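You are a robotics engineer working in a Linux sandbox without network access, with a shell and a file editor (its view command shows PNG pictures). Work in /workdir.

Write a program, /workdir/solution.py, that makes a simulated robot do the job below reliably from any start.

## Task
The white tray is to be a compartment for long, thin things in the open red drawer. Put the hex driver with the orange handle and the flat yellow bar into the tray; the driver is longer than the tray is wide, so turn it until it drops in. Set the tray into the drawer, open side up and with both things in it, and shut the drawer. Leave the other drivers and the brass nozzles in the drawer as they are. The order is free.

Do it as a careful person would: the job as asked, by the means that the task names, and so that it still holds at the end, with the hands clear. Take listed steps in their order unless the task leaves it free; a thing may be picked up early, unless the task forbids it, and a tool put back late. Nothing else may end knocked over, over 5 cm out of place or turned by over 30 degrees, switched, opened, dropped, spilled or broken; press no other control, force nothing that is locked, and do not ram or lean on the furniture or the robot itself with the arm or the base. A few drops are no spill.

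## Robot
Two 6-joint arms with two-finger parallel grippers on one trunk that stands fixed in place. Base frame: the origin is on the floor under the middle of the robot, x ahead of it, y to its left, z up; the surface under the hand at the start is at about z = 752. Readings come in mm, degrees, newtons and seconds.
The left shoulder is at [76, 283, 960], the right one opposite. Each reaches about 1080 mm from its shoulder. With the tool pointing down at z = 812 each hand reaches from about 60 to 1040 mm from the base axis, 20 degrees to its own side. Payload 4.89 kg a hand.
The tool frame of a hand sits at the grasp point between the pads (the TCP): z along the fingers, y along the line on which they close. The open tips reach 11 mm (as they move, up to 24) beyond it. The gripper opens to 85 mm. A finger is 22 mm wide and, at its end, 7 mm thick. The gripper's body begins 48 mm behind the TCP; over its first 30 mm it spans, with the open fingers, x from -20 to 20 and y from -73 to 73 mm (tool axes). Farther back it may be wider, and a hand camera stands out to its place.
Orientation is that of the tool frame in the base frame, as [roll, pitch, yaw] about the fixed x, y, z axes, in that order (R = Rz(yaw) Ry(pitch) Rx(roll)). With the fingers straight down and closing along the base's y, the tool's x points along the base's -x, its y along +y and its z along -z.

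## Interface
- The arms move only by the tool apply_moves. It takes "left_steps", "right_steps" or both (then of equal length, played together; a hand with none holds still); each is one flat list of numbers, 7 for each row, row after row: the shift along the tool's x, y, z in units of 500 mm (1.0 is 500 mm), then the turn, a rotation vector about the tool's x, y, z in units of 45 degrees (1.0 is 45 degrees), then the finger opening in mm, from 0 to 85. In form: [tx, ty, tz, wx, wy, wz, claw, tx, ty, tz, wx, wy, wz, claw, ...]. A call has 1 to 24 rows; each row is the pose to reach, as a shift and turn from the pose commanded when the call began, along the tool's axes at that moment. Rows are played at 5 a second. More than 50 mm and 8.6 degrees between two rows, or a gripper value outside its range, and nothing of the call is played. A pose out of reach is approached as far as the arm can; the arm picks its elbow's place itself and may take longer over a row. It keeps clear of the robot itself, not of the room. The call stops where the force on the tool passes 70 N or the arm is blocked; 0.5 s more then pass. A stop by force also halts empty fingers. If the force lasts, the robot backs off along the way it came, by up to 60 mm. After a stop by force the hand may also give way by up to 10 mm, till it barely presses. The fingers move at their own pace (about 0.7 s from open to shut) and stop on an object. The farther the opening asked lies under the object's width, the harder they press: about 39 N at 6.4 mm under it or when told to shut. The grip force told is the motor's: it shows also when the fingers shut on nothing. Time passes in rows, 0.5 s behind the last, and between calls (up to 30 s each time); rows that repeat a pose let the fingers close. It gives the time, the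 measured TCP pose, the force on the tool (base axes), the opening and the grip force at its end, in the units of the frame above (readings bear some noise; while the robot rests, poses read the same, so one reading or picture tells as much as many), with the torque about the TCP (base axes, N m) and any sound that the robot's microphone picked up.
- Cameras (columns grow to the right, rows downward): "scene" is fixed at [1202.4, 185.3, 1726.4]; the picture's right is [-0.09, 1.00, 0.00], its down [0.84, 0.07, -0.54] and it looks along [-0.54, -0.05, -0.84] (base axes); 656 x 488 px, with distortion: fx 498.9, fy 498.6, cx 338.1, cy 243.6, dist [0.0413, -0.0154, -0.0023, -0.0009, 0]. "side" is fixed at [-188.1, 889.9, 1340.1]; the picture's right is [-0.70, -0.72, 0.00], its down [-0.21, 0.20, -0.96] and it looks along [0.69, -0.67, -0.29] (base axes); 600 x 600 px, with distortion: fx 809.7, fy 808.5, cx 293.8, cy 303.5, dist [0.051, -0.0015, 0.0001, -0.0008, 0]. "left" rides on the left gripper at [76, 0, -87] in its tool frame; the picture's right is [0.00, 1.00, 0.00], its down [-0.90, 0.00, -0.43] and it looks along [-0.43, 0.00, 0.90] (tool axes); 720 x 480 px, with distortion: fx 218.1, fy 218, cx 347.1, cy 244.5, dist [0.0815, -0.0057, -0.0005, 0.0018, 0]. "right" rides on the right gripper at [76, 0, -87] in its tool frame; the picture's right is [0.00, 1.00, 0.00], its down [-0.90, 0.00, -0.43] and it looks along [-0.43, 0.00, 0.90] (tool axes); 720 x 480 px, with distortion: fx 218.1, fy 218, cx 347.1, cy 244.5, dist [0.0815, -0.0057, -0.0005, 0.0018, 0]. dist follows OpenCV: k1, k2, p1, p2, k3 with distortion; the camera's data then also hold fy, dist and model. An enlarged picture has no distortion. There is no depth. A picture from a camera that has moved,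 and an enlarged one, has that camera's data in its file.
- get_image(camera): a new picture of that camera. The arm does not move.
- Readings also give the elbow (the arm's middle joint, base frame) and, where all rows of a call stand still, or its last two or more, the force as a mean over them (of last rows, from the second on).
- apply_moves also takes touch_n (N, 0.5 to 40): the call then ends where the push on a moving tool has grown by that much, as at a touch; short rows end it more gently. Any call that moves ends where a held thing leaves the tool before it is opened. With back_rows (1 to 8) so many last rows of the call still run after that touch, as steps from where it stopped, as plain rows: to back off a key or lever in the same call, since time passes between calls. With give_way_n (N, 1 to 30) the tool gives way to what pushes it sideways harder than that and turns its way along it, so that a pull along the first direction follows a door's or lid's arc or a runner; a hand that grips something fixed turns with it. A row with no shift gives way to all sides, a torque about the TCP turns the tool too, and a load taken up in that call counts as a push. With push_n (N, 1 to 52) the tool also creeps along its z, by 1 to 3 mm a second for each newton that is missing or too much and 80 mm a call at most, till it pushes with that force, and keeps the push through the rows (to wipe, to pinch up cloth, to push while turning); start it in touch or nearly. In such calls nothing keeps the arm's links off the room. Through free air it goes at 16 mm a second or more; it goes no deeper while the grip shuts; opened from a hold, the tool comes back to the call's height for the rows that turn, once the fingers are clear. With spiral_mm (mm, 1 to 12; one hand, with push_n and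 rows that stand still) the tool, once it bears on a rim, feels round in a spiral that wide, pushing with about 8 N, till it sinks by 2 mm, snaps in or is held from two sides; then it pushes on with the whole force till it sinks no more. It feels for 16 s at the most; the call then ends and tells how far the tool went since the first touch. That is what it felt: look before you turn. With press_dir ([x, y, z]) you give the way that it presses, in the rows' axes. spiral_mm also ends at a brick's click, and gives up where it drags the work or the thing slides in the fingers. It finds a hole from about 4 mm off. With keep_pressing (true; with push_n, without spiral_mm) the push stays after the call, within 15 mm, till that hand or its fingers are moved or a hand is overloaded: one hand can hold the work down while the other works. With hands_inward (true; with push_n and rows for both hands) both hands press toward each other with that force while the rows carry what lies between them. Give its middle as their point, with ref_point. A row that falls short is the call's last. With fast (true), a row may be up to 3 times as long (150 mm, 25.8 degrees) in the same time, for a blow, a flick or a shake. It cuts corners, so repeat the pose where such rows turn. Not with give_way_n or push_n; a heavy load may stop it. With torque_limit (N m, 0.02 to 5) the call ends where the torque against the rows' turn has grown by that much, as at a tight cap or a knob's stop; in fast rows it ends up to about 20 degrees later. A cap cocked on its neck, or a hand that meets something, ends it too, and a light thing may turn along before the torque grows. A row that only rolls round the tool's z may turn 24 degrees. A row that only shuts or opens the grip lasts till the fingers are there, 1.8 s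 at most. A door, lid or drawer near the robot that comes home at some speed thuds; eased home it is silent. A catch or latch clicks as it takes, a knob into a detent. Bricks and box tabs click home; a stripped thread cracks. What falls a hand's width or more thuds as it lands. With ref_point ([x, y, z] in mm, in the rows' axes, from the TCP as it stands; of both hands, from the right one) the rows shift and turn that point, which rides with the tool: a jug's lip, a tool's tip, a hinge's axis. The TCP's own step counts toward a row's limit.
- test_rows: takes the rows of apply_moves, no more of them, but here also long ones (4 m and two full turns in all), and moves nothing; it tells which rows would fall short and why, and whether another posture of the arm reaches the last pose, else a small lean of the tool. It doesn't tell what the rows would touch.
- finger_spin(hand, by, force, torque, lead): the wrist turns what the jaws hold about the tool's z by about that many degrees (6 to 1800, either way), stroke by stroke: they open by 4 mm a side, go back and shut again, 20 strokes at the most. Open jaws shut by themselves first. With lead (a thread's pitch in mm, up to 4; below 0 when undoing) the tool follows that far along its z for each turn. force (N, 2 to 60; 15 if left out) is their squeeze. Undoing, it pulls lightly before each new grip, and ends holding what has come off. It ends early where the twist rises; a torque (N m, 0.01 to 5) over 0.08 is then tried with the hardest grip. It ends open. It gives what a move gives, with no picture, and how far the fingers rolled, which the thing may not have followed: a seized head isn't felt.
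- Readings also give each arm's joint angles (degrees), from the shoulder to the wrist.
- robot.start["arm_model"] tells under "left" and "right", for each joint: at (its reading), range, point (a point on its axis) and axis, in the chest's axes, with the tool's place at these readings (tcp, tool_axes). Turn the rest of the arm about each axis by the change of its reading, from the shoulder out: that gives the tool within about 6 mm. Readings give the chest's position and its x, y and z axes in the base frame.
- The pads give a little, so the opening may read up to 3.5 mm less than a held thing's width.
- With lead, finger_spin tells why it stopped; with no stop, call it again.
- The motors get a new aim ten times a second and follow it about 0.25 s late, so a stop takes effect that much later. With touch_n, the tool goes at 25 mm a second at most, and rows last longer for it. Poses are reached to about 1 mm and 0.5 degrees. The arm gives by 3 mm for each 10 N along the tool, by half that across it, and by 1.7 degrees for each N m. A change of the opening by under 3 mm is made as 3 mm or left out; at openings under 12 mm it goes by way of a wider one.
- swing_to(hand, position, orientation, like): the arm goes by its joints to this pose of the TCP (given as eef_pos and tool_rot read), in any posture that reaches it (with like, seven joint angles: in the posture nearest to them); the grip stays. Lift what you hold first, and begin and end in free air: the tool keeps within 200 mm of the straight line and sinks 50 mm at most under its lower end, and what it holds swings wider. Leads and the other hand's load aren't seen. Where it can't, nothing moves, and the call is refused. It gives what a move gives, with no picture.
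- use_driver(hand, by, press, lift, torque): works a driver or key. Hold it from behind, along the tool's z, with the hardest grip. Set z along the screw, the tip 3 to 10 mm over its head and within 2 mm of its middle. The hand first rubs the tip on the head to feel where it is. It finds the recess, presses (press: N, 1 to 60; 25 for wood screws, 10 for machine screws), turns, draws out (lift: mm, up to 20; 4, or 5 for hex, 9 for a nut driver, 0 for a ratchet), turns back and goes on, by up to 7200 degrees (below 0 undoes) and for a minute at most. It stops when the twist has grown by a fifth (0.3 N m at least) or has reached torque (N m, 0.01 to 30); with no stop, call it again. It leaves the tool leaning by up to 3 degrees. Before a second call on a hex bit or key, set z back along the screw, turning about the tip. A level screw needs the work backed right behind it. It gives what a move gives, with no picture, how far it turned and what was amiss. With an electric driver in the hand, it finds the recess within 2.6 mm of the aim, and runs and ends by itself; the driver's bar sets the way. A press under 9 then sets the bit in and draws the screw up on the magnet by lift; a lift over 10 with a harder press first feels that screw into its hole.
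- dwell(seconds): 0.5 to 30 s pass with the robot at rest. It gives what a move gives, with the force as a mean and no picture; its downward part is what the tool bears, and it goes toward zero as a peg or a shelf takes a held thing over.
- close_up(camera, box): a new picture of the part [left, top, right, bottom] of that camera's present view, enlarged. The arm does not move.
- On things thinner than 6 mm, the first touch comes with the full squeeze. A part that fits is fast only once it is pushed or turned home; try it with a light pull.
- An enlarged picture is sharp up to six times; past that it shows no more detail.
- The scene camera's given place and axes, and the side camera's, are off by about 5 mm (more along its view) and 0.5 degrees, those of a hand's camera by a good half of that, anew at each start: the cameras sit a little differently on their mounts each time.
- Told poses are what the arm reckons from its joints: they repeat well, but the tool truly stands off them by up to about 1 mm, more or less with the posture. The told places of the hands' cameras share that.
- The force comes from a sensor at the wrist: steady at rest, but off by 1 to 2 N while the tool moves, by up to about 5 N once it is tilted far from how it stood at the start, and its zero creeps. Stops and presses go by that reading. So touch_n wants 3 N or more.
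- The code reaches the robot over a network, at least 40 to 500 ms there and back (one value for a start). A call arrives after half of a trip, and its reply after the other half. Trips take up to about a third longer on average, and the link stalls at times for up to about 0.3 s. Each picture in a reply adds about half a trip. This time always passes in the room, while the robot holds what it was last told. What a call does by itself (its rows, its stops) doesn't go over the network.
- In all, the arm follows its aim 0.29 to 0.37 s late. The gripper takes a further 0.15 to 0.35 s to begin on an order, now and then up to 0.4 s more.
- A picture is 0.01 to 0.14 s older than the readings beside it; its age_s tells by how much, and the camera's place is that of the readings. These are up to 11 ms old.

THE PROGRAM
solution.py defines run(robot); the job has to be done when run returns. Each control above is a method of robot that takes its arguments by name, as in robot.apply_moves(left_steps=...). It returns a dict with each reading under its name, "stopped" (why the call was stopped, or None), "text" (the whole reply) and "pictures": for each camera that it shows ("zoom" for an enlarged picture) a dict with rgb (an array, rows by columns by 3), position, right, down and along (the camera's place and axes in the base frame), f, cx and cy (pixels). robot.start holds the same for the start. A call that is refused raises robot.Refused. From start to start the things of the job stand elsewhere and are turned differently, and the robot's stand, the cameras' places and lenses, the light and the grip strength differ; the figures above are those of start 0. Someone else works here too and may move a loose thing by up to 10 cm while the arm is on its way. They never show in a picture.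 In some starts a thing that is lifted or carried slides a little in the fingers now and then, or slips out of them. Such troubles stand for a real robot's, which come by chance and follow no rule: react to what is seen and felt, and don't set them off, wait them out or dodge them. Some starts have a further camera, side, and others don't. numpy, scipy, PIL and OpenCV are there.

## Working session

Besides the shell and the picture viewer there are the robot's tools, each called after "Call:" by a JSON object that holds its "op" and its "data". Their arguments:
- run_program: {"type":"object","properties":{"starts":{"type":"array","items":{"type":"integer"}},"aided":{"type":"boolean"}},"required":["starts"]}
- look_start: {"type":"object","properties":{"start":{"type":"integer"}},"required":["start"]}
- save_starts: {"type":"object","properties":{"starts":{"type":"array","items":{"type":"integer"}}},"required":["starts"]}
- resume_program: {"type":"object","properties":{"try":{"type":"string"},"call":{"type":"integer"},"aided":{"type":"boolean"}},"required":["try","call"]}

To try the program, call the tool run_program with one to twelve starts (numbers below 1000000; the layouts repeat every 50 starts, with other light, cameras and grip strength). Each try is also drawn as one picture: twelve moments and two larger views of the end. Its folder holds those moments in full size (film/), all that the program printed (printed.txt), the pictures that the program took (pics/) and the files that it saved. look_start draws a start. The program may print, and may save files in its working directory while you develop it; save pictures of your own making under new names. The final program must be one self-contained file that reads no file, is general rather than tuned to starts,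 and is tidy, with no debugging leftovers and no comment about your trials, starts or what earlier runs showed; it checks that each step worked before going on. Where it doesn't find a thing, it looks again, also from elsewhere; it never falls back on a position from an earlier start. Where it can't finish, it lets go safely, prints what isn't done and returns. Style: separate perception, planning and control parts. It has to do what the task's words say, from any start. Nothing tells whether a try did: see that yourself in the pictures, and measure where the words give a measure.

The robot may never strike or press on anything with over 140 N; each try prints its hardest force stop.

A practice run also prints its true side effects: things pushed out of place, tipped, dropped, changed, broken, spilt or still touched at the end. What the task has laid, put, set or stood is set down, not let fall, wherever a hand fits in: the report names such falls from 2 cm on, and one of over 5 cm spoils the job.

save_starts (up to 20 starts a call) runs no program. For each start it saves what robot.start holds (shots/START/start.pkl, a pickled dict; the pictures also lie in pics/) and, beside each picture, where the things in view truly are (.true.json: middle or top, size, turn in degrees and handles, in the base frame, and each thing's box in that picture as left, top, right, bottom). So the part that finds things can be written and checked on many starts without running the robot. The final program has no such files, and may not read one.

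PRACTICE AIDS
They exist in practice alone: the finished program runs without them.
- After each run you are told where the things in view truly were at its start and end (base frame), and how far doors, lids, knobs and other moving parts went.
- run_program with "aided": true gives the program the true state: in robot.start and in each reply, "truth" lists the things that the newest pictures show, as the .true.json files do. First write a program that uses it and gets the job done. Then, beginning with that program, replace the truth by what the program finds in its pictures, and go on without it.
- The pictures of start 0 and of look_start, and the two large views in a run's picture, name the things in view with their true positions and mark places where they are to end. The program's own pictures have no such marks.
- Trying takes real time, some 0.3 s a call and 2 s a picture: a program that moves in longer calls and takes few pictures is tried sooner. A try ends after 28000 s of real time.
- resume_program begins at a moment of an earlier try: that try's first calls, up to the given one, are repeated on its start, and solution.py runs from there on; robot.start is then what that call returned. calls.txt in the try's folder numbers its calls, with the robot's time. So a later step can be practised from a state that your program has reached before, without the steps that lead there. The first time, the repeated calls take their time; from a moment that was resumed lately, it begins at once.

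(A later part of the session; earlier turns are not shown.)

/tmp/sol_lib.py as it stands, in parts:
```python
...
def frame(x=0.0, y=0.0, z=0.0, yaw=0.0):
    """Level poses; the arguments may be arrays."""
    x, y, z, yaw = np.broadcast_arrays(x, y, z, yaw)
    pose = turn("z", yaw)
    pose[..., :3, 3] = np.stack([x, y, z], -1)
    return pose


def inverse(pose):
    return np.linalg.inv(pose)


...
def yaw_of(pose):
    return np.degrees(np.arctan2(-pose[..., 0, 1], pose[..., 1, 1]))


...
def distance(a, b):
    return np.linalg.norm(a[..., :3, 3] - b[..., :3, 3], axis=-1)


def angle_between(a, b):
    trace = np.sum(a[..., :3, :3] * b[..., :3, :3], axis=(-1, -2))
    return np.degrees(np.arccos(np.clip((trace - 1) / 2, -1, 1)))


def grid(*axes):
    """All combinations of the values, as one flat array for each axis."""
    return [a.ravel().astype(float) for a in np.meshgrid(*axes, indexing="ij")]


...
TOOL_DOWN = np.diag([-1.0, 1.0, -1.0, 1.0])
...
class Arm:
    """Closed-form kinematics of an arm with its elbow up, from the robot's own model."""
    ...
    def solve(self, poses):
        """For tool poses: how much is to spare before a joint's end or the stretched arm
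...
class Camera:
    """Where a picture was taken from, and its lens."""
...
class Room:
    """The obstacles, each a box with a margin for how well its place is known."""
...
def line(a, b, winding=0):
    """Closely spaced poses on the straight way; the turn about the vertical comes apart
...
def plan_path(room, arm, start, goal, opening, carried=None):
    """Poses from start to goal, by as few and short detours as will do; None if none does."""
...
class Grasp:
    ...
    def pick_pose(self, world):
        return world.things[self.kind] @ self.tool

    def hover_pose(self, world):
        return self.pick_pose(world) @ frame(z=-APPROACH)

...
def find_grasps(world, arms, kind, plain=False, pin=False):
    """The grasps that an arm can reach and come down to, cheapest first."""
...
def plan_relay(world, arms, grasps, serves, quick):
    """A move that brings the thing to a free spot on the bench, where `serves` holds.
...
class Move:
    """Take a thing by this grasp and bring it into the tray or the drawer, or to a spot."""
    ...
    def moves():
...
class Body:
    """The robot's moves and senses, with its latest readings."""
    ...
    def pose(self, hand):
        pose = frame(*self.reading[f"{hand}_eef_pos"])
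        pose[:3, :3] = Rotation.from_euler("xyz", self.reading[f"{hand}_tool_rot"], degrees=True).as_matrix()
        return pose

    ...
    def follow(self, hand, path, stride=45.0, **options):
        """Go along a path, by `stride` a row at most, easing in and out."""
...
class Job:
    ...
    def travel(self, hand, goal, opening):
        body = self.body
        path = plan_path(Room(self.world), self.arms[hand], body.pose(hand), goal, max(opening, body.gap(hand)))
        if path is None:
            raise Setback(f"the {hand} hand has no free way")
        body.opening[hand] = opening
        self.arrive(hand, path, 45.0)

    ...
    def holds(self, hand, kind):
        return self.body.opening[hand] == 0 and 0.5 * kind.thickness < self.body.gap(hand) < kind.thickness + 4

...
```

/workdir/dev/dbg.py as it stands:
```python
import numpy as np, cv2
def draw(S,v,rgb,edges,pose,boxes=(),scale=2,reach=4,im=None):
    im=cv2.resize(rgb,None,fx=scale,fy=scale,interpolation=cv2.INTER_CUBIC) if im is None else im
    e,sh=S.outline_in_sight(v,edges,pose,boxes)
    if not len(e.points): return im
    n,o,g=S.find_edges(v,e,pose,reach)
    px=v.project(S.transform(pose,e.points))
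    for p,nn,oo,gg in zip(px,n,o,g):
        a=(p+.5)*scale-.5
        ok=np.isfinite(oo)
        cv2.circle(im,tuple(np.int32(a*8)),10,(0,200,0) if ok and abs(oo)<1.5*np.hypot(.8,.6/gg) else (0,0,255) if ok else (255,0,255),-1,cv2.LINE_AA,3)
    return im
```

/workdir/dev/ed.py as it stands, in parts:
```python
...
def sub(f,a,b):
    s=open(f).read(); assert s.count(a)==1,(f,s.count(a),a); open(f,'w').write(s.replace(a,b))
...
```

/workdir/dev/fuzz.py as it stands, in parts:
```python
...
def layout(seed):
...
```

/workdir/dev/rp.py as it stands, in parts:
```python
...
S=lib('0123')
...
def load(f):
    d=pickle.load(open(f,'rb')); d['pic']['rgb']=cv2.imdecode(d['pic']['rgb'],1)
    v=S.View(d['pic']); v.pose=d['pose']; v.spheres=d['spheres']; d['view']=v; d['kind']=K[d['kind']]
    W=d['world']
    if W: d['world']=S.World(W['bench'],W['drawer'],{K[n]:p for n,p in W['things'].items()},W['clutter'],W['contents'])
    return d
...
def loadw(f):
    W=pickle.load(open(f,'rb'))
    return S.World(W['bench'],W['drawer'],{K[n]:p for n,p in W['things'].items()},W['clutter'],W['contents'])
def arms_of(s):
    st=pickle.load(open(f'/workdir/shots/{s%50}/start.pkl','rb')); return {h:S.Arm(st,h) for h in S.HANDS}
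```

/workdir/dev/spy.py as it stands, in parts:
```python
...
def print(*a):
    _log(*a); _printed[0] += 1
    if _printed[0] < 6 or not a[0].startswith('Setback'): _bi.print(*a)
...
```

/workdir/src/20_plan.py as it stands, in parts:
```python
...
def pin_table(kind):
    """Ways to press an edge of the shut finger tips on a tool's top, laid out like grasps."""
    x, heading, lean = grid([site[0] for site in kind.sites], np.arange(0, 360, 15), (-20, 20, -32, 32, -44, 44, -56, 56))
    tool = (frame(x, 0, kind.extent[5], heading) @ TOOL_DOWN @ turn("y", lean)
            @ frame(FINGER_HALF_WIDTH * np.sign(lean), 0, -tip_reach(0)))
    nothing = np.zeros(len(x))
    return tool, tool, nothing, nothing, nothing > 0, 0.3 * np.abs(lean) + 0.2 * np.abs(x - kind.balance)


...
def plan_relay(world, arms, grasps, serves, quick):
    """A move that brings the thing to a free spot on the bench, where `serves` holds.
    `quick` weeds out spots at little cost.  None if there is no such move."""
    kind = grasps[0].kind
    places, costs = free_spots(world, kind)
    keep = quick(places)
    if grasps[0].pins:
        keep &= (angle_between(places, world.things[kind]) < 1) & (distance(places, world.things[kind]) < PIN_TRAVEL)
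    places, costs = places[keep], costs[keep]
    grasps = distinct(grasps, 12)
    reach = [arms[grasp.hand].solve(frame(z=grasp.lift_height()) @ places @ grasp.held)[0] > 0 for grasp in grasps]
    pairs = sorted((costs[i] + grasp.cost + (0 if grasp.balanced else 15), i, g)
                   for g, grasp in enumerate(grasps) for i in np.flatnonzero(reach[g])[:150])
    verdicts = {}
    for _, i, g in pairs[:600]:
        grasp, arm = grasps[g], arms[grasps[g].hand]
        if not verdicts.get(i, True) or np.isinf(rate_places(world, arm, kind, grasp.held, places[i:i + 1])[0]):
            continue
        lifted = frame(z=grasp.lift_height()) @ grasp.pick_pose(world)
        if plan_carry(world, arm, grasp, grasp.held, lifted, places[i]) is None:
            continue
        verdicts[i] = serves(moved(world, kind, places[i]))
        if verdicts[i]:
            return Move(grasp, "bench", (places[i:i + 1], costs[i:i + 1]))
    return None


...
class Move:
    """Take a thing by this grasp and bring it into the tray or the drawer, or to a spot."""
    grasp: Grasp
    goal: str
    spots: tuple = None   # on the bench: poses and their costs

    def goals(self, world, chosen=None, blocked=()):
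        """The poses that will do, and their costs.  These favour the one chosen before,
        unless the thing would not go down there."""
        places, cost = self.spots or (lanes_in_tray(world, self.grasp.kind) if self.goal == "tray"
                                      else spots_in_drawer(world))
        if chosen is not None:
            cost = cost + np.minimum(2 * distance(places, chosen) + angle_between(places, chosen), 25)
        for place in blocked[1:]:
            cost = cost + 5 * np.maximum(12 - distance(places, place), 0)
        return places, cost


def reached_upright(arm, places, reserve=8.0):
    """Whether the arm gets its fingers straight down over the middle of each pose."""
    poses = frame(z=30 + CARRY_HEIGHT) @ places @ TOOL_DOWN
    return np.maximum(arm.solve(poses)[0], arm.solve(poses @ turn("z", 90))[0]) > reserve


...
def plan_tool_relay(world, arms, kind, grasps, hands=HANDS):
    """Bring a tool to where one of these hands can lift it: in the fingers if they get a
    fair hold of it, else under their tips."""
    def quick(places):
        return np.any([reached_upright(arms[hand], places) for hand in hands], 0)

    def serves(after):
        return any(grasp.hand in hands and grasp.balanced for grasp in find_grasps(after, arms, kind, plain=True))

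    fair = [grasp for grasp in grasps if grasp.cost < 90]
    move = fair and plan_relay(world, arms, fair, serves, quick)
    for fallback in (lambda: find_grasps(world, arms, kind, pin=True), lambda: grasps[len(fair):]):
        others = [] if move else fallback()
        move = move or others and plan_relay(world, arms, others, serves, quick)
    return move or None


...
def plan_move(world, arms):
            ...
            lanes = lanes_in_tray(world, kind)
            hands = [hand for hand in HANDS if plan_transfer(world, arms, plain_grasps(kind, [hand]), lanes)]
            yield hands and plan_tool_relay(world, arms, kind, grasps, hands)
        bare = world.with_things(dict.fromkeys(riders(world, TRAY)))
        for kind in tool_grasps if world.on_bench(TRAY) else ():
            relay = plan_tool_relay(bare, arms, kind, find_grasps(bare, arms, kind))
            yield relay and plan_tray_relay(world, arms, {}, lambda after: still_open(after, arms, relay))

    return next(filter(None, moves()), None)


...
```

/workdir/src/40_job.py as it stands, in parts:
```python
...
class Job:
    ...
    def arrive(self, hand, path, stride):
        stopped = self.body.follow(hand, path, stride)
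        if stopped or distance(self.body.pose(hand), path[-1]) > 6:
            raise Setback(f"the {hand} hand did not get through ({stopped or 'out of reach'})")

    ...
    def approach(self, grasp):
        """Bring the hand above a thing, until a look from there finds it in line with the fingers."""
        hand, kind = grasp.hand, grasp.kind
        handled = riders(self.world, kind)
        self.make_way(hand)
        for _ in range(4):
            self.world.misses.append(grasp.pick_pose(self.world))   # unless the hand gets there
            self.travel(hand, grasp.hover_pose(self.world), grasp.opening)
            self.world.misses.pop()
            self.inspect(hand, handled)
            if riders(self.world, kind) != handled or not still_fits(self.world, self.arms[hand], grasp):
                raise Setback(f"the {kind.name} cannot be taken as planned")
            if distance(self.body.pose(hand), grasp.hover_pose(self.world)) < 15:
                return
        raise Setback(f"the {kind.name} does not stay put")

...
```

```bash
cd /workdir; ls runs/013_start23 | grep -v pkl; sed -n 14,24p runs/013_start23/calls.txt | cut -c1-400; cat dev/rp.py; cat dev/fuzz.py; cat /tmp/f1.txt /tmp/f2.txt
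```

```text
calls.txt
film
film.png
log.txt
pics
printed.txt
solution.py
14 32.8 s get_image
15 38.1 s apply_moves
16 41.7 s apply_moves
17 41.8 s get_image
18 42.9 s close_up
19 50.6 s apply_moves
20 58.8 s apply_moves
21 58.9 s close_up
22 61.2 s apply_moves
23 63.5 s apply_moves
24 65.2 s apply_moves
import pickle, glob, sys, cv2, numpy as np
from sim import lib
from dbg import draw
from util import tile
S=lib('0123')
np.set_printoptions(suppress=True,precision=1,linewidth=200)
K={k.name:k for k in (S.TRAY,S.DRIVER,S.BAR)}
def load(f):
    d=pickle.load(open(f,'rb')); d['pic']['rgb']=cv2.imdecode(d['pic']['rgb'],1)
    v=S.View(d['pic']); v.pose=d['pose']; v.spheres=d['spheres']; d['view']=v; d['kind']=K[d['kind']]
    W=d['world']
    if W: d['world']=S.World(W['bench'],W['drawer'],{K[n]:p for n,p in W['things'].items()},W['clutter'],W['contents'])
    return d
def tool_of(d):
    T=np.eye(4); T[:3,1]=d['view'].pose[:3,0]
    sp=np.array([c for c,r in d['spheres']]); n=len(sp)//2; sp=sp[:n] if np.linalg.norm(sp[0]-d['view'].position)<np.linalg.norm(sp[n]-d['view'].position) else sp[n:]
    m=(len(S.hand_spheres(np.array(20.))[1])-8)//2; y=sp[0]-sp[m]; T[:3,1]=y/np.linalg.norm(y); return T
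def err(d,pose):
    k=d['kind']; c=S.transform(pose,[(0,0,k.extent[5]/2)])[0]
    if k.name not in d['truth']: return None
    x=min(d['truth'][k.name],key=lambda x:np.linalg.norm(c-x['centre']))
    return np.r_[(c-x['centre'])@pose[:3,:3],S.wrap(S.yaw_of(pose)-x['yaw'],360 if k is S.DRIVER else 180),S.tilt_of(pose),x['tilt']]
def loadw(f):
    W=pickle.load(open(f,'rb'))
    return S.World(W['bench'],W['drawer'],{K[n]:p for n,p in W['things'].items()},W['clutter'],W['contents'])
def arms_of(s):
    st=pickle.load(open(f'/workdir/shots/{s%50}/start.pkl','rb')); return {h:S.Arm(st,h) for h in S.HANDS}
import sys, time, pickle, traceback, numpy as np
from sim import lib, true_world, desc
S=lib()
np.set_printoptions(suppress=True,precision=0,linewidth=200)
class Body(S.Body):
    def __init__(s,st,arms):
        s.opening={h:85. for h in S.HANDS}; s.reading=st; s.p={h:S.Body.pose(s,h) for h in S.HANDS}; s.g=dict(s.opening); s.arms=arms; s.thick=0; s.rows=0; s.low=99; s.job=None
    def pose(s,h): return s.p[h]
    def gap(s,h): return s.g[h]
    def play(s,h,poses,**o):
        poses=np.asarray(poses); s.rows+=len(poses)+3
        w=s.job.world
        if s.job.pushing and 'touch_n' in o:
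            x=(S.inverse(w.drawer)@poses@S.inverse(s.job.pushing[0]))[:,0,3]
            if x.max()>w.drawer_gap(): s.p[h]=poses[np.argmax(x>w.drawer_gap())]; return 'touch'
        elif 'touch_n' in o and s.job.floor is not None and poses[-1][2,3]<s.job.floor:
            p=poses[-1].copy(); p[2,3]=s.job.floor; s.p[h]=p; return 'touch'
        if s.arms[h].solve(poses)[0].min()<-6: s.job.log.append('   !! out of reach')
        s.p[h]=poses[-1]; s.g[h]=s.opening[h] or s.thick
class Job(S.Job):
    def __init__(s,st,w):
        s.arms={h:S.Arm(st,h) for h in S.HANDS}; s.body=Body(st,s.arms); s.body.job=s
        class E: mounts={h:S.inverse(s.body.pose(h))@S.Camera(st['pictures'][h]).pose for h in S.HANDS}
        s.eyes=E; s.world=w; s.last_seen={}; s.looks=[]; s.shut=False; s.log=[]; s.pushing=None; s.floor=None; s.moves=0
        s.look_at(S.transform(w.drawer,[(150,0,812)])[0],440); s.survey_bench()
    def survey_bench(s):
        for x,y in s.OVERVIEWS: s.look_at(S.transform(s.world.bench,[(x,y,900)])[0],400)
        if s.looks: raise S.Stuck('no move')
    def inspect(s,*a): pass
    def forget(s,k): pass
    def check_hold(s,g,held,also=()):
        s.world=S.moved(s.world,g.kind,s.body.pose(g.hand)@S.inverse(held)); return held,None
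    def approach(s,g):
        s.body.thick=0 if g.pins else g.kind.thickness; s.floor=None; s.moves+=1; s.log.append('   '+desc(S,g)); super().approach(g)
    def draw_out(s,m):
        s.floor=m.grasp.pick_pose(s.world)[2,3]; super().draw_out(m); s.log[-1]+=f" -> pin {(S.inverse(s.world.bench)@m.spots[0][0])[:2,3]}"
    def lower(s,h,k,goal,slack):
        s.floor=goal[2,3]; return super().lower(h,k,goal,slack)
    def deliver(s,m):
        super().deliver(m); s.log[-1]+=f" -> {m.goal} {(S.inverse(s.world.bench)@s.world.things[m.grasp.kind])[:2,3]}"
    def shut_drawer(s):
        p=S.plan_push(s.world,s.arms); s.pushing=p and [p[1]]; s.body.thick=0; super().shut_drawer()
def layout(seed):
    s=seed%30; w=true_world(S,s); r=np.random.default_rng(seed)
    if seed>=30:
        for k in list(w.things):
            for _ in range(200):
                a,d=r.uniform(0,6.3),r.uniform(0,100); p=S.frame(*(w.things[k][:3,3]+[d*np.cos(a),d*np.sin(a),0]),r.uniform(0,360))
                pts=S.transform(p,[(x,y,z) for x in np.linspace(*k.extent[:2],24) for y in np.linspace(*k.extent[2:4],9) for z in k.extent[4:]])
                if S.Room(w,without=(k,)).clearance(pts[None],floor=900)[0]>6 and S.transform(S.inverse(w.bench),pts)[:,0].min()>-5 and not (k is not S.TRAY and w.over_tray(p)): w.things[k]=p; break
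    return s,w
def one(seed,verbose=False):
    s,w=layout(seed); st=pickle.load(open(f'/workdir/shots/{s}/start.pkl','rb'))
    head=f"{seed} bench {w.bench[:2,3]} "+' '.join(f"{k.name} {(S.inverse(w.bench)@p)[:2,3]} {S.yaw_of(p):.0f}" for k,p in w.things.items())
    t=time.process_time(); log=[]; S.print=lambda *a: log.append('   '+' '.join(a)); ok=False; j=None
    try:
        j=Job(st,w); j.log=log; j.run(); [j.park(h) for h in S.HANDS]; ok=True
    except (S.Stuck,S.Setback) as e: log.append('   FAIL '+str(e))
    except Exception: log.append(traceback.format_exc())
    t=time.process_time()-t
    odd=not ok or any('Setback' in l or '!!' in l for l in log) or t>25 or j.moves>6
    if odd or verbose: print(head,'OK' if ok else 'FAILED',f'cpu {t:.0f}\n'+'\n'.join(list(dict.fromkeys(log))[:12]),flush=True)
    return ok,t,j.moves if j else 0
if __name__=='__main__':
    a=sys.argv[1:]; v='-v' in a; a=[x for x in a if x!='-v']
    seeds=sum([list(range(*map(int,x.split(':')))) if ':' in x else [int(x)] for x in a],[])
    R=np.array([one(x,v) for x in seeds]); print('ok',int(R[:,0].sum()),'of',len(R),'cpu',R[:,1].mean().round(1),'moves',np.bincount(R[:,2].astype(int)))
66 bench [626. 117.] driver [128.  92.] 166 bar [ 252. -376.] -48 tray [ 159. -143.] 121 FAILED cpu 3
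   left driver tilt 0 skew 0 cant 0 at [-24.   0.] open 37 bal 1 cost 0 -> tray [ 144. -151.]
   FAIL no move
224 bench [676. -33.] driver [ 71. 259.] -139 bar [410. 125.] -131 tray [191. 150.] 126 FAILED cpu 2
   left driver tilt 0 skew 0 cant 0 at [-24.   0.] open 37 bal 1 cost 0 -> tray [205. 160.]
   FAIL no move
```

```bash
cd /workdir/dev; ls ../runs/013_start23/pics | head -30; cat > t30.py <<'E'
from rp import *
import json
w=loadw('../runs/013_start23/w018.pkl'); arms=arms_of(23)
st=pickle.load(open('/workdir/shots/23/start.pkl','rb'))
class B(S.Body):
    def __init__(s,st): s.reading=st
b=B(st); mount=S.inverse(b.pose('right'))@S.Camera(st['pictures']['right']).pose
d=load(glob.glob('../runs/013_start23/d017*')[0])
T=S.Camera(d['pic']).pose@S.inverse(mount); print(T)
goal=S.frame(340,-600,1150)@S.TOOL_DOWN
p=S.plan_path(S.Room(w),arms['right'],T,goal,85.)
sp,roll,_=arms['right'].solve(p)
print(len(p)); print(np.c_[p[::8,:3,3],sp[::8],roll[::8],S.yaw_of(p[::8])])
eff=np.maximum(S.distance(p[1:],p[:-1])/45,S.angle_between(p[1:],p[:-1])/6.5); print(eff.sum())
E
PYTHONPATH=. python t30.py
```

```text
000_left.json
000_left.png
000_right.json
000_right.png
000_scene.json
000_scene.png
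000_side.json
000_side.png
004_right.json
004_right.png
008_left.json
008_left.png
009_zoom.json
009_zoom.png
010_zoom.json
010_zoom.png
015_right.json
015_right.png
016_zoom.json
016_zoom.png
017_zoom.json
017_zoom.png
018_scene.json
018_scene.png
022_right.json
022_right.png
023_zoom.json
023_zoom.png
028_zoom.json
028_zoom.pngTraceback (most recent call last):
  File "/workdir/dev/t30.py", line 1, in <module>
    from rp import *
  File "/workdir/dev/rp.py", line 1, in <module>
    import pickle, glob, sys, cv2, numpy as np
ModuleNotFoundError: No module named 'cv2'
```

```bash
cd /workdir/dev; which python python3; PYTHONPATH=.:$PYTHONPATH python t30.py; echo $PYTHONPATH
```

```text
/bin/python
/bin/python3
[[  -0.8   -0.     0.6  924.4]
 [  -0.     1.     0.    53.8]
 [  -0.6    0.    -0.8 1070.1]
 [   0.     0.     0.     1. ]]
112
[[ 924.4   53.8 1070.1   12.   -19.1    0.4]
 [ 882.3    6.7 1075.9   33.9  -18.1    0.3]
 [ 840.2  -40.5 1081.6   48.   -16.6    0.3]
 [ 798.1  -87.6 1087.4   51.2  -14.7    0.3]
 [ 756.  -134.7 1093.2   53.4  -12.3    0.3]
 [ 713.8 -181.8 1098.9   55.6   -9.3    0.2]
 [ 671.7 -228.9 1104.7   57.7   -5.5    0.2]
 [ 629.6 -276.1 1110.4   54.9   -0.9    0.2]
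 [ 587.5 -323.2 1116.2   50.8    4.6    0.1]
 [ 545.3 -370.3 1121.9   47.8   11.3    0.1]
 [ 503.2 -417.4 1127.7   38.7   19.1    0.1]
 [ 461.1 -464.5 1133.5   31.2   28.     0.1]
 [ 419.  -511.7 1139.2   25.5   37.7    0. ]
 [ 376.9 -558.8 1145.    22.1   47.8    0. ]]
19.567881413468292
```

```bash
cd /workdir; cat b.sh; cat > dev/x23.py <<'E'

def run(robot):
    np.set_printoptions(suppress=True, precision=1, linewidth=200)
    b = Body(robot)
    print(b.pose('right')[:3, 3], robot.start['right_joint angles'])
    goal = frame(340, -600, 1150) @ TOOL_DOWN
    s = b.follow('right', line(b.pose('right'), goal), 45.0)
    print(s, b.reading['text'])
E
./b.sh dev/x23.py
```

```text
#!/bin/bash
cd /workdir; cat src/[0-9]*.py "$@" > solution.py; python3 -c "import ast;ast.parse(open('solution.py').read())"; python3 -m pyflakes solution.py 2>/dev/null; wc -l solution.py
1848 solution.py
```

Call:
{"op": "resume_program", "data": {"try": "013_start23", "call": 18, "aided": true}}

```text
start 23: the program ran to its end; ended at 48 s after 1 calls; force stops 0; side effects: none; picture: runs/014_start23/film.png
truly, at the start (base frame, mm): hex driver middle [820.0, -31.0, 910.0], turned 3.0 degrees; white sorting tray top [1006.0, 54.0, 903.0], turned 106.0 degrees; test bar middle [823.0, -99.0, 905.0], turned -15.0 degrees; sorting tray middle [1006.0, 54.0, 911.0], turned 106.0 degrees; inside of the third island drawer top [644.0, -83.0, 752.0], turned -90.0 degrees; third island drawer middle [586.0, -83.0, 784.0], slid to 300.0 (shut 0.0, open 312.0); hex driver middle [506.0, 37.0, 762.0], turned -78.0 degrees; hex driver middle [697.0, 32.0, 762.0], turned -77.0 degrees; brass nozzle middle [598.0, -293.0, 762.0], turned -77.0 degrees; brass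 nozzle middle [597.0, -257.0, 762.0], turned -104.0 degrees; brass nozzle middle [598.0, -110.0, 762.0], turned -97.0 degrees; brass nozzle middle [598.0, -203.0, 762.0], turned -84.0 degrees; brass nozzle middle [599.0, -164.0, 762.0], turned -76.0 degrees
truly, at the end (base frame, mm): hex driver middle [820.0, -31.0, 910.0], turned 3.0 degrees; white sorting tray top [1006.0, 54.0, 903.0], turned 106.0 degrees; test bar middle [823.0, -99.0, 905.0], turned -15.0 degrees; sorting tray middle [1006.0, 54.0, 911.0], turned 106.0 degrees; inside of the third island drawer top [644.0, -83.0, 752.0], turned -90.0 degrees; third island drawer middle [586.0, -83.0, 784.0], slid to 300.0 (shut 0.0, open 312.0)
truly, parts that move: third island drawer slides from 0 (shut) to 312 (open) mm: 300 at the start, 300 to 300 on the way, 300 at the end; white printer gantry slides from -100 (shut) to 10 (open) mm: -0 at the start, -0 to -0 on the way, -0 at the end; white printer model dial turns from 0 (shut) to 60 (open) degrees: -0 at the start, -0 to -0 on the way, -0 at the end; white printer bed carriage slides from -50 (shut) to 30 (open) mm: -0 at the start, -0 to -0 on the way, -0 at the end; third pull-out board slides from 0 (shut) to 300 (open) mm: 0 at the start, 0 to 0 on the way, 0 at the end
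[ 924.4   54.  1069.8] [24.6, 60.7, 0.0, 25.4, 123.6, 105.2, 19.1]
None time_s: 48.1
left_eef_pos: [341.3, 601.3, 1148.9]
left_tool_rot: [179.7, 0.2, -179.8]
left_contact_force: [0.2, -0.5, -0.4]
left_ft_torque: [0.06, 0.04, 0.0]
left_finger_gap: 85.2
left_gripper_force: 0.1
left_joint angles: [-56.4, -25.7, 0.0, 108.8, 83.5, 90.0, -56.2]
left_elbow: [-36.1, 263.1, 1343.1]
right_eef_pos: [338.5, -598.2, 1145.9]
right_tool_rot: [179.7, 0.4, -180.0]
right_contact_force: [0.3, 0.1, 0.0]
right_ft_torque: [0.01, 0.06, -0.01]
right_finger_gap: 85.2
right_gripper_force: 0.1
right_joint angles: [-56.9, -26.2, 0.0, 109.4, 83.1, 89.5, -56.9]
right_elbow: [-37.1, -259.0, 1341.1]
right joints allow a turn about the tool's z of: [230.0, -110.0]
chest position: [-0.1, -0.1, 959.9]
chest axes: [[1.0, -0.0001, 0.0], [0.0001, 1.0, 0.0], [0.0, 0.0, 1.0]]
```

```bash
cd /workdir; grep -l "left the tool" runs/*/log.txt | while read f; do echo "== $f"; grep -B3 -A4 "left the tool" $f | grep -v "^Setback" | cut -c1-170 | head -9; done 2>/dev/null | head -130
```

```text
== runs/010_start0/log.txt
   #43 settle driver [841.9 188.3 913. ] yaw 89.7 tilt 0.0  ERR [1.3 0.1 0. ] yaw 0.7 tt 0 sc 0.96 sh 1.00
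   #43 settle bar [885.5 186.5 908. ] yaw 89.5 tilt 0.0  ERR [ 0.5 -0.5  0. ] yaw 0.5 tt 0 sc 0.96 sh 1.00
   #48 in hand tray [858.  188.7 948. ] yaw 89.9 tilt 2.1  ERR [1.7 0.1 1. ] yaw -0.1 tt 0 moved [0.2 1.  0.5]
   #49 t102.2 left [629.0, 144.9, 964.7] F [0.2, -0.3, -0.5] gap 0.0 ['stopped in row 7 (left hand): the held thing left the tool; the commanded pose is now the measured 
   #53 shift [-2.  -1.8 -3.7]
   #53 search tray [762.9 166.6 911. ] yaw 94.8 tilt 0.0  ERR [-1.5 -0.8  0. ] yaw 0.8 tt 0 sc 1.00 sh 1.00
   #55 shift [-1.3 -1.4 -3.7]
   #55 search tray [762.  167.2 911. ] yaw 94.9 tilt 0.0  ERR [-0.8  0.1  0. ] yaw 0.9 tt 0 sc 1.00 sh 1.00
== runs/010_start3/log.txt
   #26 settle driver [893.7 -23.4 913. ] yaw 55.7 tilt 0.0  ERR [-0.5 -0.   0. ] yaw 0.7 tt 0 sc 1.00 sh 1.00
MOVE #26 t57.6 right bar -> tray tilt 24 skew 0 cant 0 at [4. 0.] open 34 bal 1 cost 12
   #29 settle bar [ 691.5 -285.6  905. ] yaw 84.7 tilt 0.0  ERR [1.3 0.6 0. ] yaw -0.3 tt 0 sc 0.95 sh 1.00
   #33 t76.5 right [690.5, -291.9, 964.8] F [-0.5, 0.2, -1.1] gap 0.0 ['stopped in row 4 (right hand): the held thing left the tool; the commanded pose is now the measure
   #37 shift [ 1.6  3.1 -4.5]
   #37 search bar [ 690.4 -287.5  905. ] yaw 84.8 tilt 0.0  ERR [-0.6  0.5  0. ] yaw -0.2 tt 0 sc 1.00 sh 1.00
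   #38 settle bar [ 690.8 -287.   905. ] yaw 84.8 tilt 0.0  ERR [0.  0.2 0. ] yaw -0.2 tt 0 sc 1.00 sh 1.00
MOVE #38 t84.9 right bar -> tray tilt 24 skew 0 cant 0 at [4. 0.] open 34 bal 1 cost 12
--
== runs/010_start8/log.txt
   #19 search driver [713.8 140.1 910. ] yaw -118.5 tilt 0.0  ERR [-0.  -0.3  0. ] yaw -0.5 tt 0 sc 0.98 sh 1.00
   #21 settle driver [714.3 141.1 910. ] yaw -118.4 tilt 0.0  ERR [-1.1 -0.3  0. ] yaw -0.4 tt 0 sc 0.98 sh 1.00
   #26 in hand driver [712.2 139.6 944.6] yaw -119.1 tilt 0.1  ERR [ 0.7 -0.5 -1.4] yaw -0.1 tt 0 moved [ 2.  -0.2 -0.9]
   #27 t53.2 left [797.4, 99.9, 965.5] F [-1.1, -0.1, -0.5] gap 0.0 ['stopped in row 6 (left hand): the held thing left the tool; the commanded pose is now the measured o
   #31 shift [ 1.6  0.2 -3.5]
   #31 search driver [762.   88.6 910. ] yaw -93.2 tilt 0.0  ERR [ 1.5 -1.   0. ] yaw -0.2 tt 0 sc 0.98 sh 1.00
   #32 settle driver [762.7  88.3 910. ] yaw -93.3 tilt 0.0  ERR [ 1.7 -0.2  0. ] yaw -0.3 tt 0 sc 0.96 sh 1.00
MOVE #32 t60.8 left driver -> tray tilt 24 skew 0 cant 0 at [-20.   0.] open 37 bal 1 cost 12
== runs/011_start11/log.txt
   #130 settle tray [773.4  65.3 911. ] yaw 101.8 tilt 0.0  ERR [0.5 0.5 0. ] yaw -0.2 tt 0 sc 1.00 sh 0.81
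   #130 settle driver [755.9  64.2 913. ] yaw -78.2 tilt 0.0  ERR [-1.2  0.2  0. ] yaw -0.2 tt 0 sc 0.96 sh 0.55
   #130 settle bar [797.2  72.2 908. ] yaw 101.8 tilt 0.0  ERR [ 0.2 -0.3  0. ] yaw -0.2 tt 0 sc 0.86 sh 1.00
   #134 t234.3 left [716.6, 53.4, 964.8] F [-0.4, 0.1, 0.3] gap 0.0 ['stopped in row 4 (left hand): the held thing left the tool; the commanded pose is now the measured o
   #138 shift [-2.4  1.2  0.6]
   #138 search tray [772.3  64.9 911. ] yaw 101.7 tilt 0.0  ERR [-0.2 -0.2  0. ] yaw -0.3 tt 0 sc 1.00 sh 1.00
   #139 settle tray [772.1  64.9 911. ] yaw 101.7 tilt 0.0  ERR [-0.1 -0.1  0. ] yaw -0.3 tt 0 sc 1.00 sh 1.00
   #141 shift [-2.9  1.1  0.6]
== runs/011_start14/log.txt
   #43 settle driver [884.6  11.2 913. ] yaw 53.2 tilt 0.0  ERR [ 0.4 -1.7  0. ] yaw 0.2 tt 0 sc 0.94 sh 1.00
   #43 settle bar [853.8  38.1 908. ] yaw -127.3 tilt 0.0  ERR [-0.3  1.9  0. ] yaw -0.3 tt 0 sc 1.00 sh 0.74
   #48 in hand tray [872.9  22.4 948.2] yaw 53.3 tilt 0.6  ERR [ 0.  -1.1  1.2] yaw 0.3 tt 0 moved [ 0.2 -0.8  1.3]
   #49 t114.5 left [609.0, 52.4, 963.5] F [0.2, 0.4, -0.3] gap 0.0 ['stopped in row 8 (left hand): the held thing left the tool; the commanded pose is now the measured on
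   #53 shift [ 2.1  2.7 -4.5]
   #53 search tray [734.2  39.7 911. ] yaw 75.0 tilt 0.0  ERR [-1.2 -0.5  0. ] yaw 0.0 tt 0 sc 0.95 sh 0.94
   #55 shift [ 1.   1.8 -3.9]
   #55 search tray [735.3  39.4 911. ] yaw 75.0 tilt 0.0  ERR [-1.2 -1.7  0. ] yaw -0.0 tt 0 sc 1.00 sh 1.00
== runs/011_start16/log.txt
   #27 settle tray [856.7 -65.6 911. ] yaw 20.7 tilt 0.0  ERR [ 0.1 -1.7  0. ] yaw -0.3 tt 0 sc 1.00 sh 0.93
MOVE #27 t52.1 left driver -> tray tilt 12 skew 0 cant 0 at [-22.   0.] open 37 bal 1 cost 6
   #30 settle driver [749.3 294.4 910. ] yaw 52.3 tilt 0.0  ERR [0.5 0.  0. ] yaw 0.3 tt 0 sc 0.98 sh 1.00
   #34 t68.5 left [732.8, 272.4, 963.3] F [0.0, 0.4, -0.9] gap 0.0 ['stopped in row 4 (left hand): the held thing left the tool; the commanded pose is now the measured on
   #38 shift [0.4 5.  4.9]
   #38 search driver [740.2 311.7 910. ] yaw 58.3 tilt 0.0  ERR [-0.1 -0.3  0. ] yaw 0.3 tt 90 sc 1.00 sh 1.00
   #39 settle driver [740.5 312.  910. ] yaw 58.3 tilt 0.0  ERR [ 0.2 -0.5  0. ] yaw 0.3 tt 90 sc 1.00 sh 1.00
MOVE #39 t74.4 left driver -> tray tilt 12 skew 0 cant 0 at [-22.   0.] open 37 bal 1 cost 6
== runs/012_start26/log.txt
MOVE #18 t30.1 left driver -> tray tilt 0 skew 0 cant 0 at [-24.   0.] open 37 bal 1 cost 0
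   #21 settle driver [699.1 376.4 910. ] yaw -81.0 tilt 0.0  ERR [ 0.4 -0.9  0. ] yaw 0.0 tt 0 sc 0.96 sh 1.00
   #26 in hand driver [697.7 376.5 944.7] yaw -81.5 tilt 1.7  ERR [ 0.3 -1.4 -1.3] yaw 0.5 tt 1 moved [-0.5 -1.  -1.8]
   #27 t51.9 left [694.5, 255.4, 963.4] F [0.1, 0.3, 0.0] gap 0.0 ['stopped in row 6 (left hand): the held thing left the tool; the commanded pose is now the measured one
   #31 shift None
   #31 search driver [697.9 289.4 910. ] yaw -83.8 tilt 0.0  ERR [-0.3  0.9  0. ] yaw 0.2 tt 0 sc 0.99 sh 1.00
   #33 shift [-2.   1.9 -1.3]
   #33 search driver [697.3 289.4 910. ] yaw -83.8 tilt 0.0  ERR [-0.4  0.3  0. ] yaw 0.2 tt 0 sc 1.00 sh 1.00
== runs/013_start26/log.txt
MOVE #53 t94.8 right bar -> tray tilt 12 skew 0 cant 0 at [12.  0.] open 34 bal 1 cost 19
   #56 settle bar [ 774.7 -211.2  905. ] yaw 69.1 tilt 0.0  ERR [0.7 0.5 0. ] yaw 0.1 tt 0 sc 0.95 sh 1.00
   #61 in hand bar [ 775.  -211.6  939.6] yaw 68.7 tilt 0.9  ERR [-0.   1.1 -1.4] yaw -0.3 tt 0 moved [-0.7  0.3 -0.7]
   #62 t114.8 right [750.0, -48.8, 964.9] F [0.2, -1.0, 0.9] gap 0.0 ['stopped in row 7 (right hand): the held thing left the tool; the commanded pose is now the measured
   #66 shift [-0.1 -0.1 -0.3]
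   #66 search bar [ 758.7 -122.7  905. ] yaw 79.8 tilt 0.0  ERR [1.  1.5 0. ] yaw -0.2 tt 0 sc 1.00 sh 1.00
   #68 shift None
   #68 search bar [ 759.3 -124.5  905. ] yaw 79.7 tilt 0.0  ERR [-0.6  0.6  0. ] yaw -0.3 tt 0 sc 1.00 sh 1.00
```

```bash
cd /workdir; grep -h -i -E "leant|thud|hardest|heard|sound" runs/01[0-3]*/log.txt runs/01[0-3]*/printed.txt | cut -c1-220 | head -30; cat /tmp/f1.txt /tmp/f2.txt
```

```text
   #97 t221.0 left [609.0, -34.9, 864.6] F [-6.6, 0.8, 0.7] gap 0.0 ['heard: thud']
   #140 t444.8 right [890.3, 108.4, 923.4] F [-2.5, -1.9, 1.3] gap 0.0 ['the right forearm leant on something, up to 39 N', 'hardest press of base, trunk or arm so far: 39 N']
   #141 t449.8 right [840.0, 216.7, 922.7] F [-1.0, -4.3, 5.9] gap 0.0 ['the right forearm leant on something, up to 39 N', 'hardest press of base, trunk or arm so far: 39 N']
   #142 t451.1 right [839.0, 218.6, 928.3] F [-2.5, -2.3, 1.0] gap 0.0 ['hardest press of base, trunk or arm so far: 39 N']
   #143 t453.1 right [789.8, 223.7, 962.7] F [-2.6, -1.5, 1.5] gap 0.0 ['hardest press of base, trunk or arm so far: 39 N']
   #146 t459.0 right [563.2, -188.3, 1055.5] F [-0.4, -0.5, 0.6] gap 85.0 ['hardest press of base, trunk or arm so far: 39 N']
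   #147 t463.0 right [340.3, -599.0, 1151.5] F [0.5, 0.0, 0.2] gap 85.0 ['hardest press of base, trunk or arm so far: 39 N']
   #148 t468.9 left [958.1, 13.5, 976.7] F [-1.4, 0.0, 1.4] gap 33.5 ['hardest press of base, trunk or arm so far: 39 N']
   #150 t471.4 left [968.8, 8.9, 959.1] F [-1.0, 0.1, 1.3] gap 33.5 ['hardest press of base, trunk or arm so far: 39 N']
   #151 t473.8 left [991.8, 4.7, 927.6] F [-0.9, 0.4, 1.3] gap 33.5 ['hardest press of base, trunk or arm so far: 39 N']
   #152 t475.6 left [991.8, 4.8, 927.5] F [-1.2, 0.4, 1.6] gap 16.0 ['hardest press of base, trunk or arm so far: 39 N']
   #153 t477.3 left [991.1, 4.8, 964.0] F [-1.0, 0.3, 0.8] gap 16.0 ['hardest press of base, trunk or arm so far: 39 N']
   #155 t480.3 left [821.6, -59.4, 966.9] F [-1.1, 0.3, 0.9] gap 16.0 ['hardest press of base, trunk or arm so far: 39 N']
   #158 t483.9 left [821.7, -58.7, 1096.4] F [-0.8, 0.3, 0.8] gap 16.0 ['hardest press of base, trunk or arm so far: 39 N']
   #161 t487.6 left [826.3, -87.3, 965.3] F [-0.8, 0.5, 1.3] gap 16.0 ['hardest press of base, trunk or arm so far: 39 N']
   #163 t489.3 left [827.2, -86.7, 964.3] F [-1.2, 0.4, 1.3] gap 16.0 ['hardest press of base, trunk or arm so far: 39 N']
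   #164 t491.9 left [828.2, -86.3, 927.7] F [-0.8, 0.5, 2.4] gap 16.0 ['hardest press of base, trunk or arm so far: 39 N', 'stopped in row 3 (left hand): TOUCH']
   #165 t493.6 left [828.2, -86.3, 927.7] F [-0.7, 0.2, 1.7] gap 23.8 ['hardest press of base, trunk or arm so far: 39 N']
   #166 t495.6 left [794.1, -78.1, 977.0] F [-0.8, 0.1, 0.9] gap 24.2 ['hardest press of base, trunk or arm so far: 39 N']
   #167 t498.8 left [770.3, -6.3, 1045.2] F [-0.6, 0.0, 0.7] gap 85.0 ['hardest press of base, trunk or arm so far: 39 N']
   #168 t502.2 left [814.6, 39.2, 1070.7] F [0.0, -0.9, -0.4] gap 85.0 ['hardest press of base, trunk or arm so far: 39 N']
   #170 t505.5 left [819.6, 175.2, 1071.5] F [0.5, -0.6, -0.4] gap 85.0 ['hardest press of base, trunk or arm so far: 39 N']
   #173 t509.6 left [796.7, -21.9, 1069.6] F [-0.3, -0.3, -0.4] gap 85.0 ['hardest press of base, trunk or arm so far: 39 N']
   #176 t515.5 left [799.0, -16.8, 989.7] F [-0.1, -0.1, -0.1] gap 37.1 ['hardest press of base, trunk or arm so far: 39 N']
   #177 t519.1 left [800.9, -8.3, 989.2] F [-0.2, -0.1, 0.3] gap 37.1 ['hardest press of base, trunk or arm so far: 39 N']
   #180 t523.1 left [765.9, 128.4, 989.0] F [-0.5, -0.5, 0.1] gap 37.1 ['hardest press of base, trunk or arm so far: 39 N']
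   #182 t525.6 left [769.9, 127.5, 969.4] F [-0.2, 0.1, 0.8] gap 37.1 ['hardest press of base, trunk or arm so far: 39 N']
   #183 t528.0 left [777.2, 125.4, 929.8] F [-0.4, -0.6, 0.6] gap 37.1 ['hardest press of base, trunk or arm so far: 39 N']
   #184 t529.7 left [777.0, 125.7, 929.8] F [-0.3, -0.3, 0.7] gap 19.1 ['hardest press of base, trunk or arm so far: 39 N']
   #185 t531.3 left [777.2, 125.9, 966.5] F [-0.6, 0.0, -0.5] gap 19.1 ['hardest press of base, trunk or arm so far: 39 N']
66 bench [626. 117.] driver [128.  92.] 166 bar [ 252. -376.] -48 tray [ 159. -143.] 121 FAILED cpu 3
   left driver tilt 0 skew 0 cant 0 at [-24.   0.] open 37 bal 1 cost 0 -> tray [ 144. -151.]
   FAIL no move
99 bench [676. -33.] driver [ 88. 348.] -176 bar [417. -16.] -124 tray [306.  38.] 27 FAILED cpu 4
   left tray tilt 24 skew 0 cant 0 at [-11.  58.] open 21 bal 1 cost 28 -> bench [180.  95.]
   left driver tilt 0 skew 0 cant 0 at [-24.   0.] open 37 bal 1 cost 0 -> tray [172. 110.]
   FAIL no move
224 bench [676. -33.] driver [ 71. 259.] -139 bar [410. 125.] -131 tray [191. 150.] 126 FAILED cpu 2
   left driver tilt 0 skew 0 cant 0 at [-24.   0.] open 37 bal 1 cost 0 -> tray [205. 160.]
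   FAIL no move
236 bench [576.  67.] driver [139. 282.] -29 bar [ 237. -363.] 124 tray [134. -16.] 69 FAILED cpu 3
   left driver tilt 0 skew 0 cant 0 at [-24.   0.] open 37 bal 1 cost 0 -> tray [150. -22.]
   FAIL no move
249 bench [676. -33.] driver [238. 322.] -23 bar [453. -57.] -32 tray [322. 108.] 134 FAILED cpu 3
   left tray tilt 24 skew 0 cant 0 at [-4. 58.] open 21 bal 1 cost 15 -> bench [200. 145.]
   left driver tilt 0 skew 0 cant 0 at [-24.   0.] open 37 bal 1 cost 0 -> tray [188. 133.]
   FAIL no move
```

```bash
cd /workdir/dev; cat > t31.py <<'E'
import fuzz, sys, pickle, numpy as np
S=fuzz.S
for s in range(30):
    _,w=fuzz.layout(s); print(s, w.bench[:2,3], *[f"{k.name} {(S.inverse(w.bench)@p)[:2,3]} {S.yaw_of(p):.0f}" for k,p in w.things.items()])
for seed in (66,99,224,236,249):
    s,w=fuzz.layout(seed); st=pickle.load(open(f'/workdir/shots/{s}/start.pkl','rb')); arms={h:S.Arm(st,h) for h in S.HANDS}
    g=S.find_grasps(w,arms,S.BAR); p=S.find_grasps(w,arms,S.BAR,pin=True)
    print(seed,s,len(g),len(p),g and g[0].cost,p and p[0].cost)
E
PYTHONPATH=.:$PYTHONPATH python t31.py
```

```text
0 [676.  17.] driver [344. 104.] 95 bar [72. 71.] 90 tray [183. 170.] -91
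1 [676.  17.] driver [158. 400.] 178 bar [ 223. -236.] -116 tray [ 83. 207.] 166
2 [626. -33.] driver [215. 167.] -16 bar [ 198. -236.] -159 tray [177.  25.] 172
3 [626. -33.] driver [103. 236.] 75 bar [  66. -254.] 85 tray [282.  -1.] -125
4 [676.  17.] driver [ 90. 271.] 0 bar [ 168. -184.] 166 tray [166.   7.] -19
5 [676. -83.] driver [ 62. 308.] -171 bar [ 161. -346.] 32 tray [251. 110.] -146
6 [626. 117.] driver [93. 66.] -2 bar [ 259. -289.] 28 tray [101. -65.] 37
7 [676.  17.] driver [185. 368.] 48 bar [230. -66.] 160 tray [132. 204.] 14
8 [626. -83.] driver [ 63. 177.] -118 bar [120. -71.] -70 tray [299.  38.] 138
9 [676. -33.] driver [144. 351.] -1 bar [369. -78.] 174 tray [312.  59.] -13
10 [726. -33.] driver [145. 323.] -42 bar [  85. -119.] 98 tray [304.  20.] 92
11 [676. -33.] driver [181. 409.] -52 bar [136. -55.] 160 tray [325. 105.] -86
12 [726.  17.] driver [123. 176.] -64 bar [  77. -239.] -95 tray [285.  54.] 75
13 [676. -33.] driver [198. 426.] -133 bar [129. -88.] 46 tray [197.  66.] -26
14 [676. -33.] driver [ 95. 266.] 9 bar [349.  75.] 107 tray [195.  57.] 53
15 [576. -33.] driver [ 65. 167.] 178 bar [ 223. -293.] -167 tray [218.  21.] -155
16 [676. -33.] driver [ 73. 327.] 52 bar [  50. -153.] -19 tray [306. -29.] 21
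17 [626. -33.] driver [318. 132.] -66 bar [ 148. -268.] -21 tray [122.  95.] 164
18 [676. -33.] driver [169. 442.] -64 bar [ 238. -190.] 139 tray [104.  21.] -100
19 [676. -33.] driver [105. 413.] 6 bar [118. -33.] -100 tray [ 96. 237.] -31
20 [526.  17.] driver [438. 192.] -171 bar [ 154. -235.] 38 tray [319.  12.] -3
21 [726. -33.] driver [239. 427.] -67 bar [ 90. -17.] 112 tray [241.  47.] 76
22 [626. -83.] driver [189. 235.] -5 bar [ 152. -114.] -135 tray [288.  47.] 53
23 [726. -83.] driver [94. 52.] 3 bar [ 97. -16.] -15 tray [280. 137.] 106
24 [626.  17.] driver [ 90. 172.] 30 bar [ 289. -248.] 175 tray [142.  11.] 3
25 [726.  17.] driver [ 91. -29.] -76 bar [  47. -342.] -17 tray [237.  -4.] 62
26 [576.  67.] driver [124. 310.] -81 bar [ 222. -340.] 70 tray [130. -38.] 84
27 [676. -83.] driver [140. 279.] -134 bar [  70. -166.] 41 tray [281.  12.] 125
28 [ 576. -133.] driver [151. 339.] 119 bar [149. -76.] 109 tray [361. -18.] 16
29 [626. -33.] driver [157.  33.] 71 bar [ 179. -176.] 98 tray [287. 243.] 147
66 6 0 0 [] []
99 9 0 0 [] []
224 14 0 4 [] 29.623457136282546
236 26 0 0 [] []
249 9 0 0 [] []
```

```bash
cd /workdir/dev; cat ed.py; cat > e40.py <<'E'
from ed import *
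sub(L, '''            return Move(grasp, "bench", (places[i:i + 1], costs[i:i + 1]))
''', '''            remoteness = 3 * (distance(places, places[i]) + angle_between(places, places[i]))
            nearest = np.argsort(remoteness)[:40]
            return Move(grasp, "bench", (places[nearest], remoteness[nearest]))
''')
sub(L, '''    spots: tuple = None   # on the bench: poses and their costs
''', '''    spots: tuple = None   # on the bench: poses and their costs, the best first
''')
sub(L, '''    fair = [grasp for grasp in grasps if grasp.cost < 90]
    move = fair and plan_relay(world, arms, fair, serves, quick)
    for fallback in (lambda: find_grasps(world, arms, kind, pin=True), lambda: grasps[len(fair):]):
        others = [] if move else fallback()
        move = move or others and plan_relay(world, arms, others, serves, quick)
    return move or None
''', '''    def holds():
        fair = [grasp for grasp in grasps if grasp.cost < 90]
        yield fair
        yield find_grasps(world, arms, kind, pin=True)
        yield grasps[len(fair):]

    return first(plan_relay(world, arms, some, serves, quick) for some in holds() if some)
''')
sub(L, '''    return next(filter(None, moves()), None)
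''', '''    return first(moves())
''')
sub(L, '''def reached_upright(''', '''def first(plans):
    """The first of the plans that has come to something, or None."""
    return next(filter(None, plans), None)


def reached_upright(''')
sub(L, '''    x, heading, lean = grid([site[0] for site in kind.sites], np.arange(0, 360, 15), (-20, 20, -32, 32, -44, 44, -56, 56))
''', '''    along = np.linspace(kind.outline[:, 0].min() + 6, kind.outline[:, 0].max() - 6, 7)
    x, heading, lean = grid(along, np.arange(0, 360, 15), np.outer((20, 32, 44, 56, 66), (-1, 1)).ravel())
''')
sub(J, '''        if stopped or distance(self.body.pose(hand), path[-1]) > 6:
''', '''        if stopped or distance(self.body.pose(hand), path[-1]) > 6 + 0.015 * distance(path[0], path[-1]):
''')
sub(J, '''            self.world.misses.append(grasp.pick_pose(self.world))   # unless the hand gets there
            self.travel(hand, grasp.hover_pose(self.world), grasp.opening)
            self.world.misses.pop()
''', '''            try:
                self.travel(hand, grasp.hover_pose(self.world), grasp.opening)
            except Setback:
                self.world.misses.append(grasp.pick_pose(self.world))
                raise
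''')
E
PYTHONPATH=.:$PYTHONPATH python e40.py; PYTHONPATH=.:$PYTHONPATH python t31.py | tail -5; PYTHONPATH=.:$PYTHONPATH python fuzz.py -v 66 99 224 236 249 6 9 26
```

```text
H,P,L,C,J=['/workdir/src/'+f for f in ('00_head.py','10_see.py','20_plan.py','30_control.py','40_job.py')]
def sub(f,a,b):
    s=open(f).read(); assert s.count(a)==1,(f,s.count(a),a); open(f,'w').write(s.replace(a,b))
def between(f,a,b,new):
    s=open(f).read(); assert s.count(a)==1,(f,s.count(a),a); i=s.index(a); j=s.index(b,i+len(a)) if b else len(s); open(f,'w').write(s[:i]+new+s[j:])
66 6 0 0 [] []
99 9 0 0 [] []
224 14 0 6 [] 28.02421692261253
236 26 0 0 [] []
249 9 0 0 [] []
66 bench [626. 117.] driver [128.  92.] 166 bar [ 252. -376.] -48 tray [ 159. -143.] 121 FAILED cpu 3
   left driver tilt 0 skew 0 cant 0 at [-24.   0.] open 37 bal 1 cost 0 -> tray [ 144. -151.]
   FAIL no move
99 bench [676. -33.] driver [ 88. 348.] -176 bar [417. -16.] -124 tray [306.  38.] 27 FAILED cpu 4
   left tray tilt 24 skew 0 cant 0 at [-11.  58.] open 21 bal 1 cost 28 -> bench [180.  95.]
   left driver tilt 0 skew 0 cant 0 at [-24.   0.] open 37 bal 1 cost 0 -> tray [172. 110.]
   FAIL no move
224 bench [676. -33.] driver [ 71. 259.] -139 bar [410. 125.] -131 tray [191. 150.] 126 FAILED cpu 3
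   left driver tilt 0 skew 0 cant 0 at [-24.   0.] open 37 bal 1 cost 0 -> tray [205. 160.]
   FAIL no move
236 bench [576.  67.] driver [139. 282.] -29 bar [ 237. -363.] 124 tray [134. -16.] 69 FAILED cpu 3
   left driver tilt 0 skew 0 cant 0 at [-24.   0.] open 37 bal 1 cost 0 -> tray [150. -22.]
   FAIL no move
249 bench [676. -33.] driver [238. 322.] -23 bar [453. -57.] -32 tray [322. 108.] 134 FAILED cpu 4
   left tray tilt 24 skew 0 cant 0 at [-4. 58.] open 21 bal 1 cost 15 -> bench [200. 145.]
   left driver tilt 0 skew 0 cant 0 at [-24.   0.] open 37 bal 1 cost 0 -> tray [188. 133.]
   FAIL no move
6 bench [626. 117.] driver [93. 66.] -2 bar [ 259. -289.] 28 tray [101. -65.] 37 OK cpu 8
   left bar tilt 44 skew 0 cant 0 at [35. -8.] open 0 bal 0 cost 20 -> pin [ 180. -280.]
   left driver tilt 0 skew 0 cant 0 at [-24.   0.] open 37 bal 1 cost 0 -> tray [ 91. -51.]
   right bar tilt 24 skew 0 cant 0 at [4. 0.] open 34 bal 1 cost 12 -> tray [116. -85.]
   right tray tilt 0 skew 0 cant 0 at [ 0. 58.] open 21 bal 1 cost 9 -> drawer [-121.  111.]
9 bench [676. -33.] driver [144. 351.] -1 bar [369. -78.] 174 tray [312.  59.] -13 OK cpu 9
   right bar tilt 56 skew 0 cant 0 at [43.  2.] open 0 bal 0 cost 27 -> pin [180. -80.]
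   left tray tilt 24 skew 0 cant 0 at [-11.  58.] open 21 bal 1 cost 23 -> bench [180.  95.]
   left driver tilt 0 skew 0 cant 0 at [-24.   0.] open 37 bal 1 cost 0 -> tray [184. 112.]
   right bar tilt 12 skew 0 cant 0 at [-2.  0.] open 34 bal 1 cost 6 -> tray [174.  71.]
   left tray tilt 0 skew 0 cant 0 at [ 0. 58.] open 21 bal 1 cost 12 -> drawer [-131.  127.]
26 bench [576.  67.] driver [124. 310.] -81 bar [ 222. -340.] 70 tray [130. -38.] 84 OK cpu 9
   right bar tilt 44 skew 0 cant 0 at [-31.  -8.] open 0 bal 0 cost 22 -> pin [ 200. -280.]
   left driver tilt 0 skew 0 cant 0 at [-24.   0.] open 37 bal 1 cost 0 -> tray [147. -40.]
   right bar tilt 12 skew 0 cant 0 at [12.  0.] open 34 bal 1 cost 18 -> tray [105. -35.]
   right tray tilt 0 skew 0 cant 0 at [  0. -58.] open 21 bal 1 cost 9 -> drawer [-131.  127.]
ok 3 of 8 cpu 5.4 moves [0 3 2 0 2 1]
```

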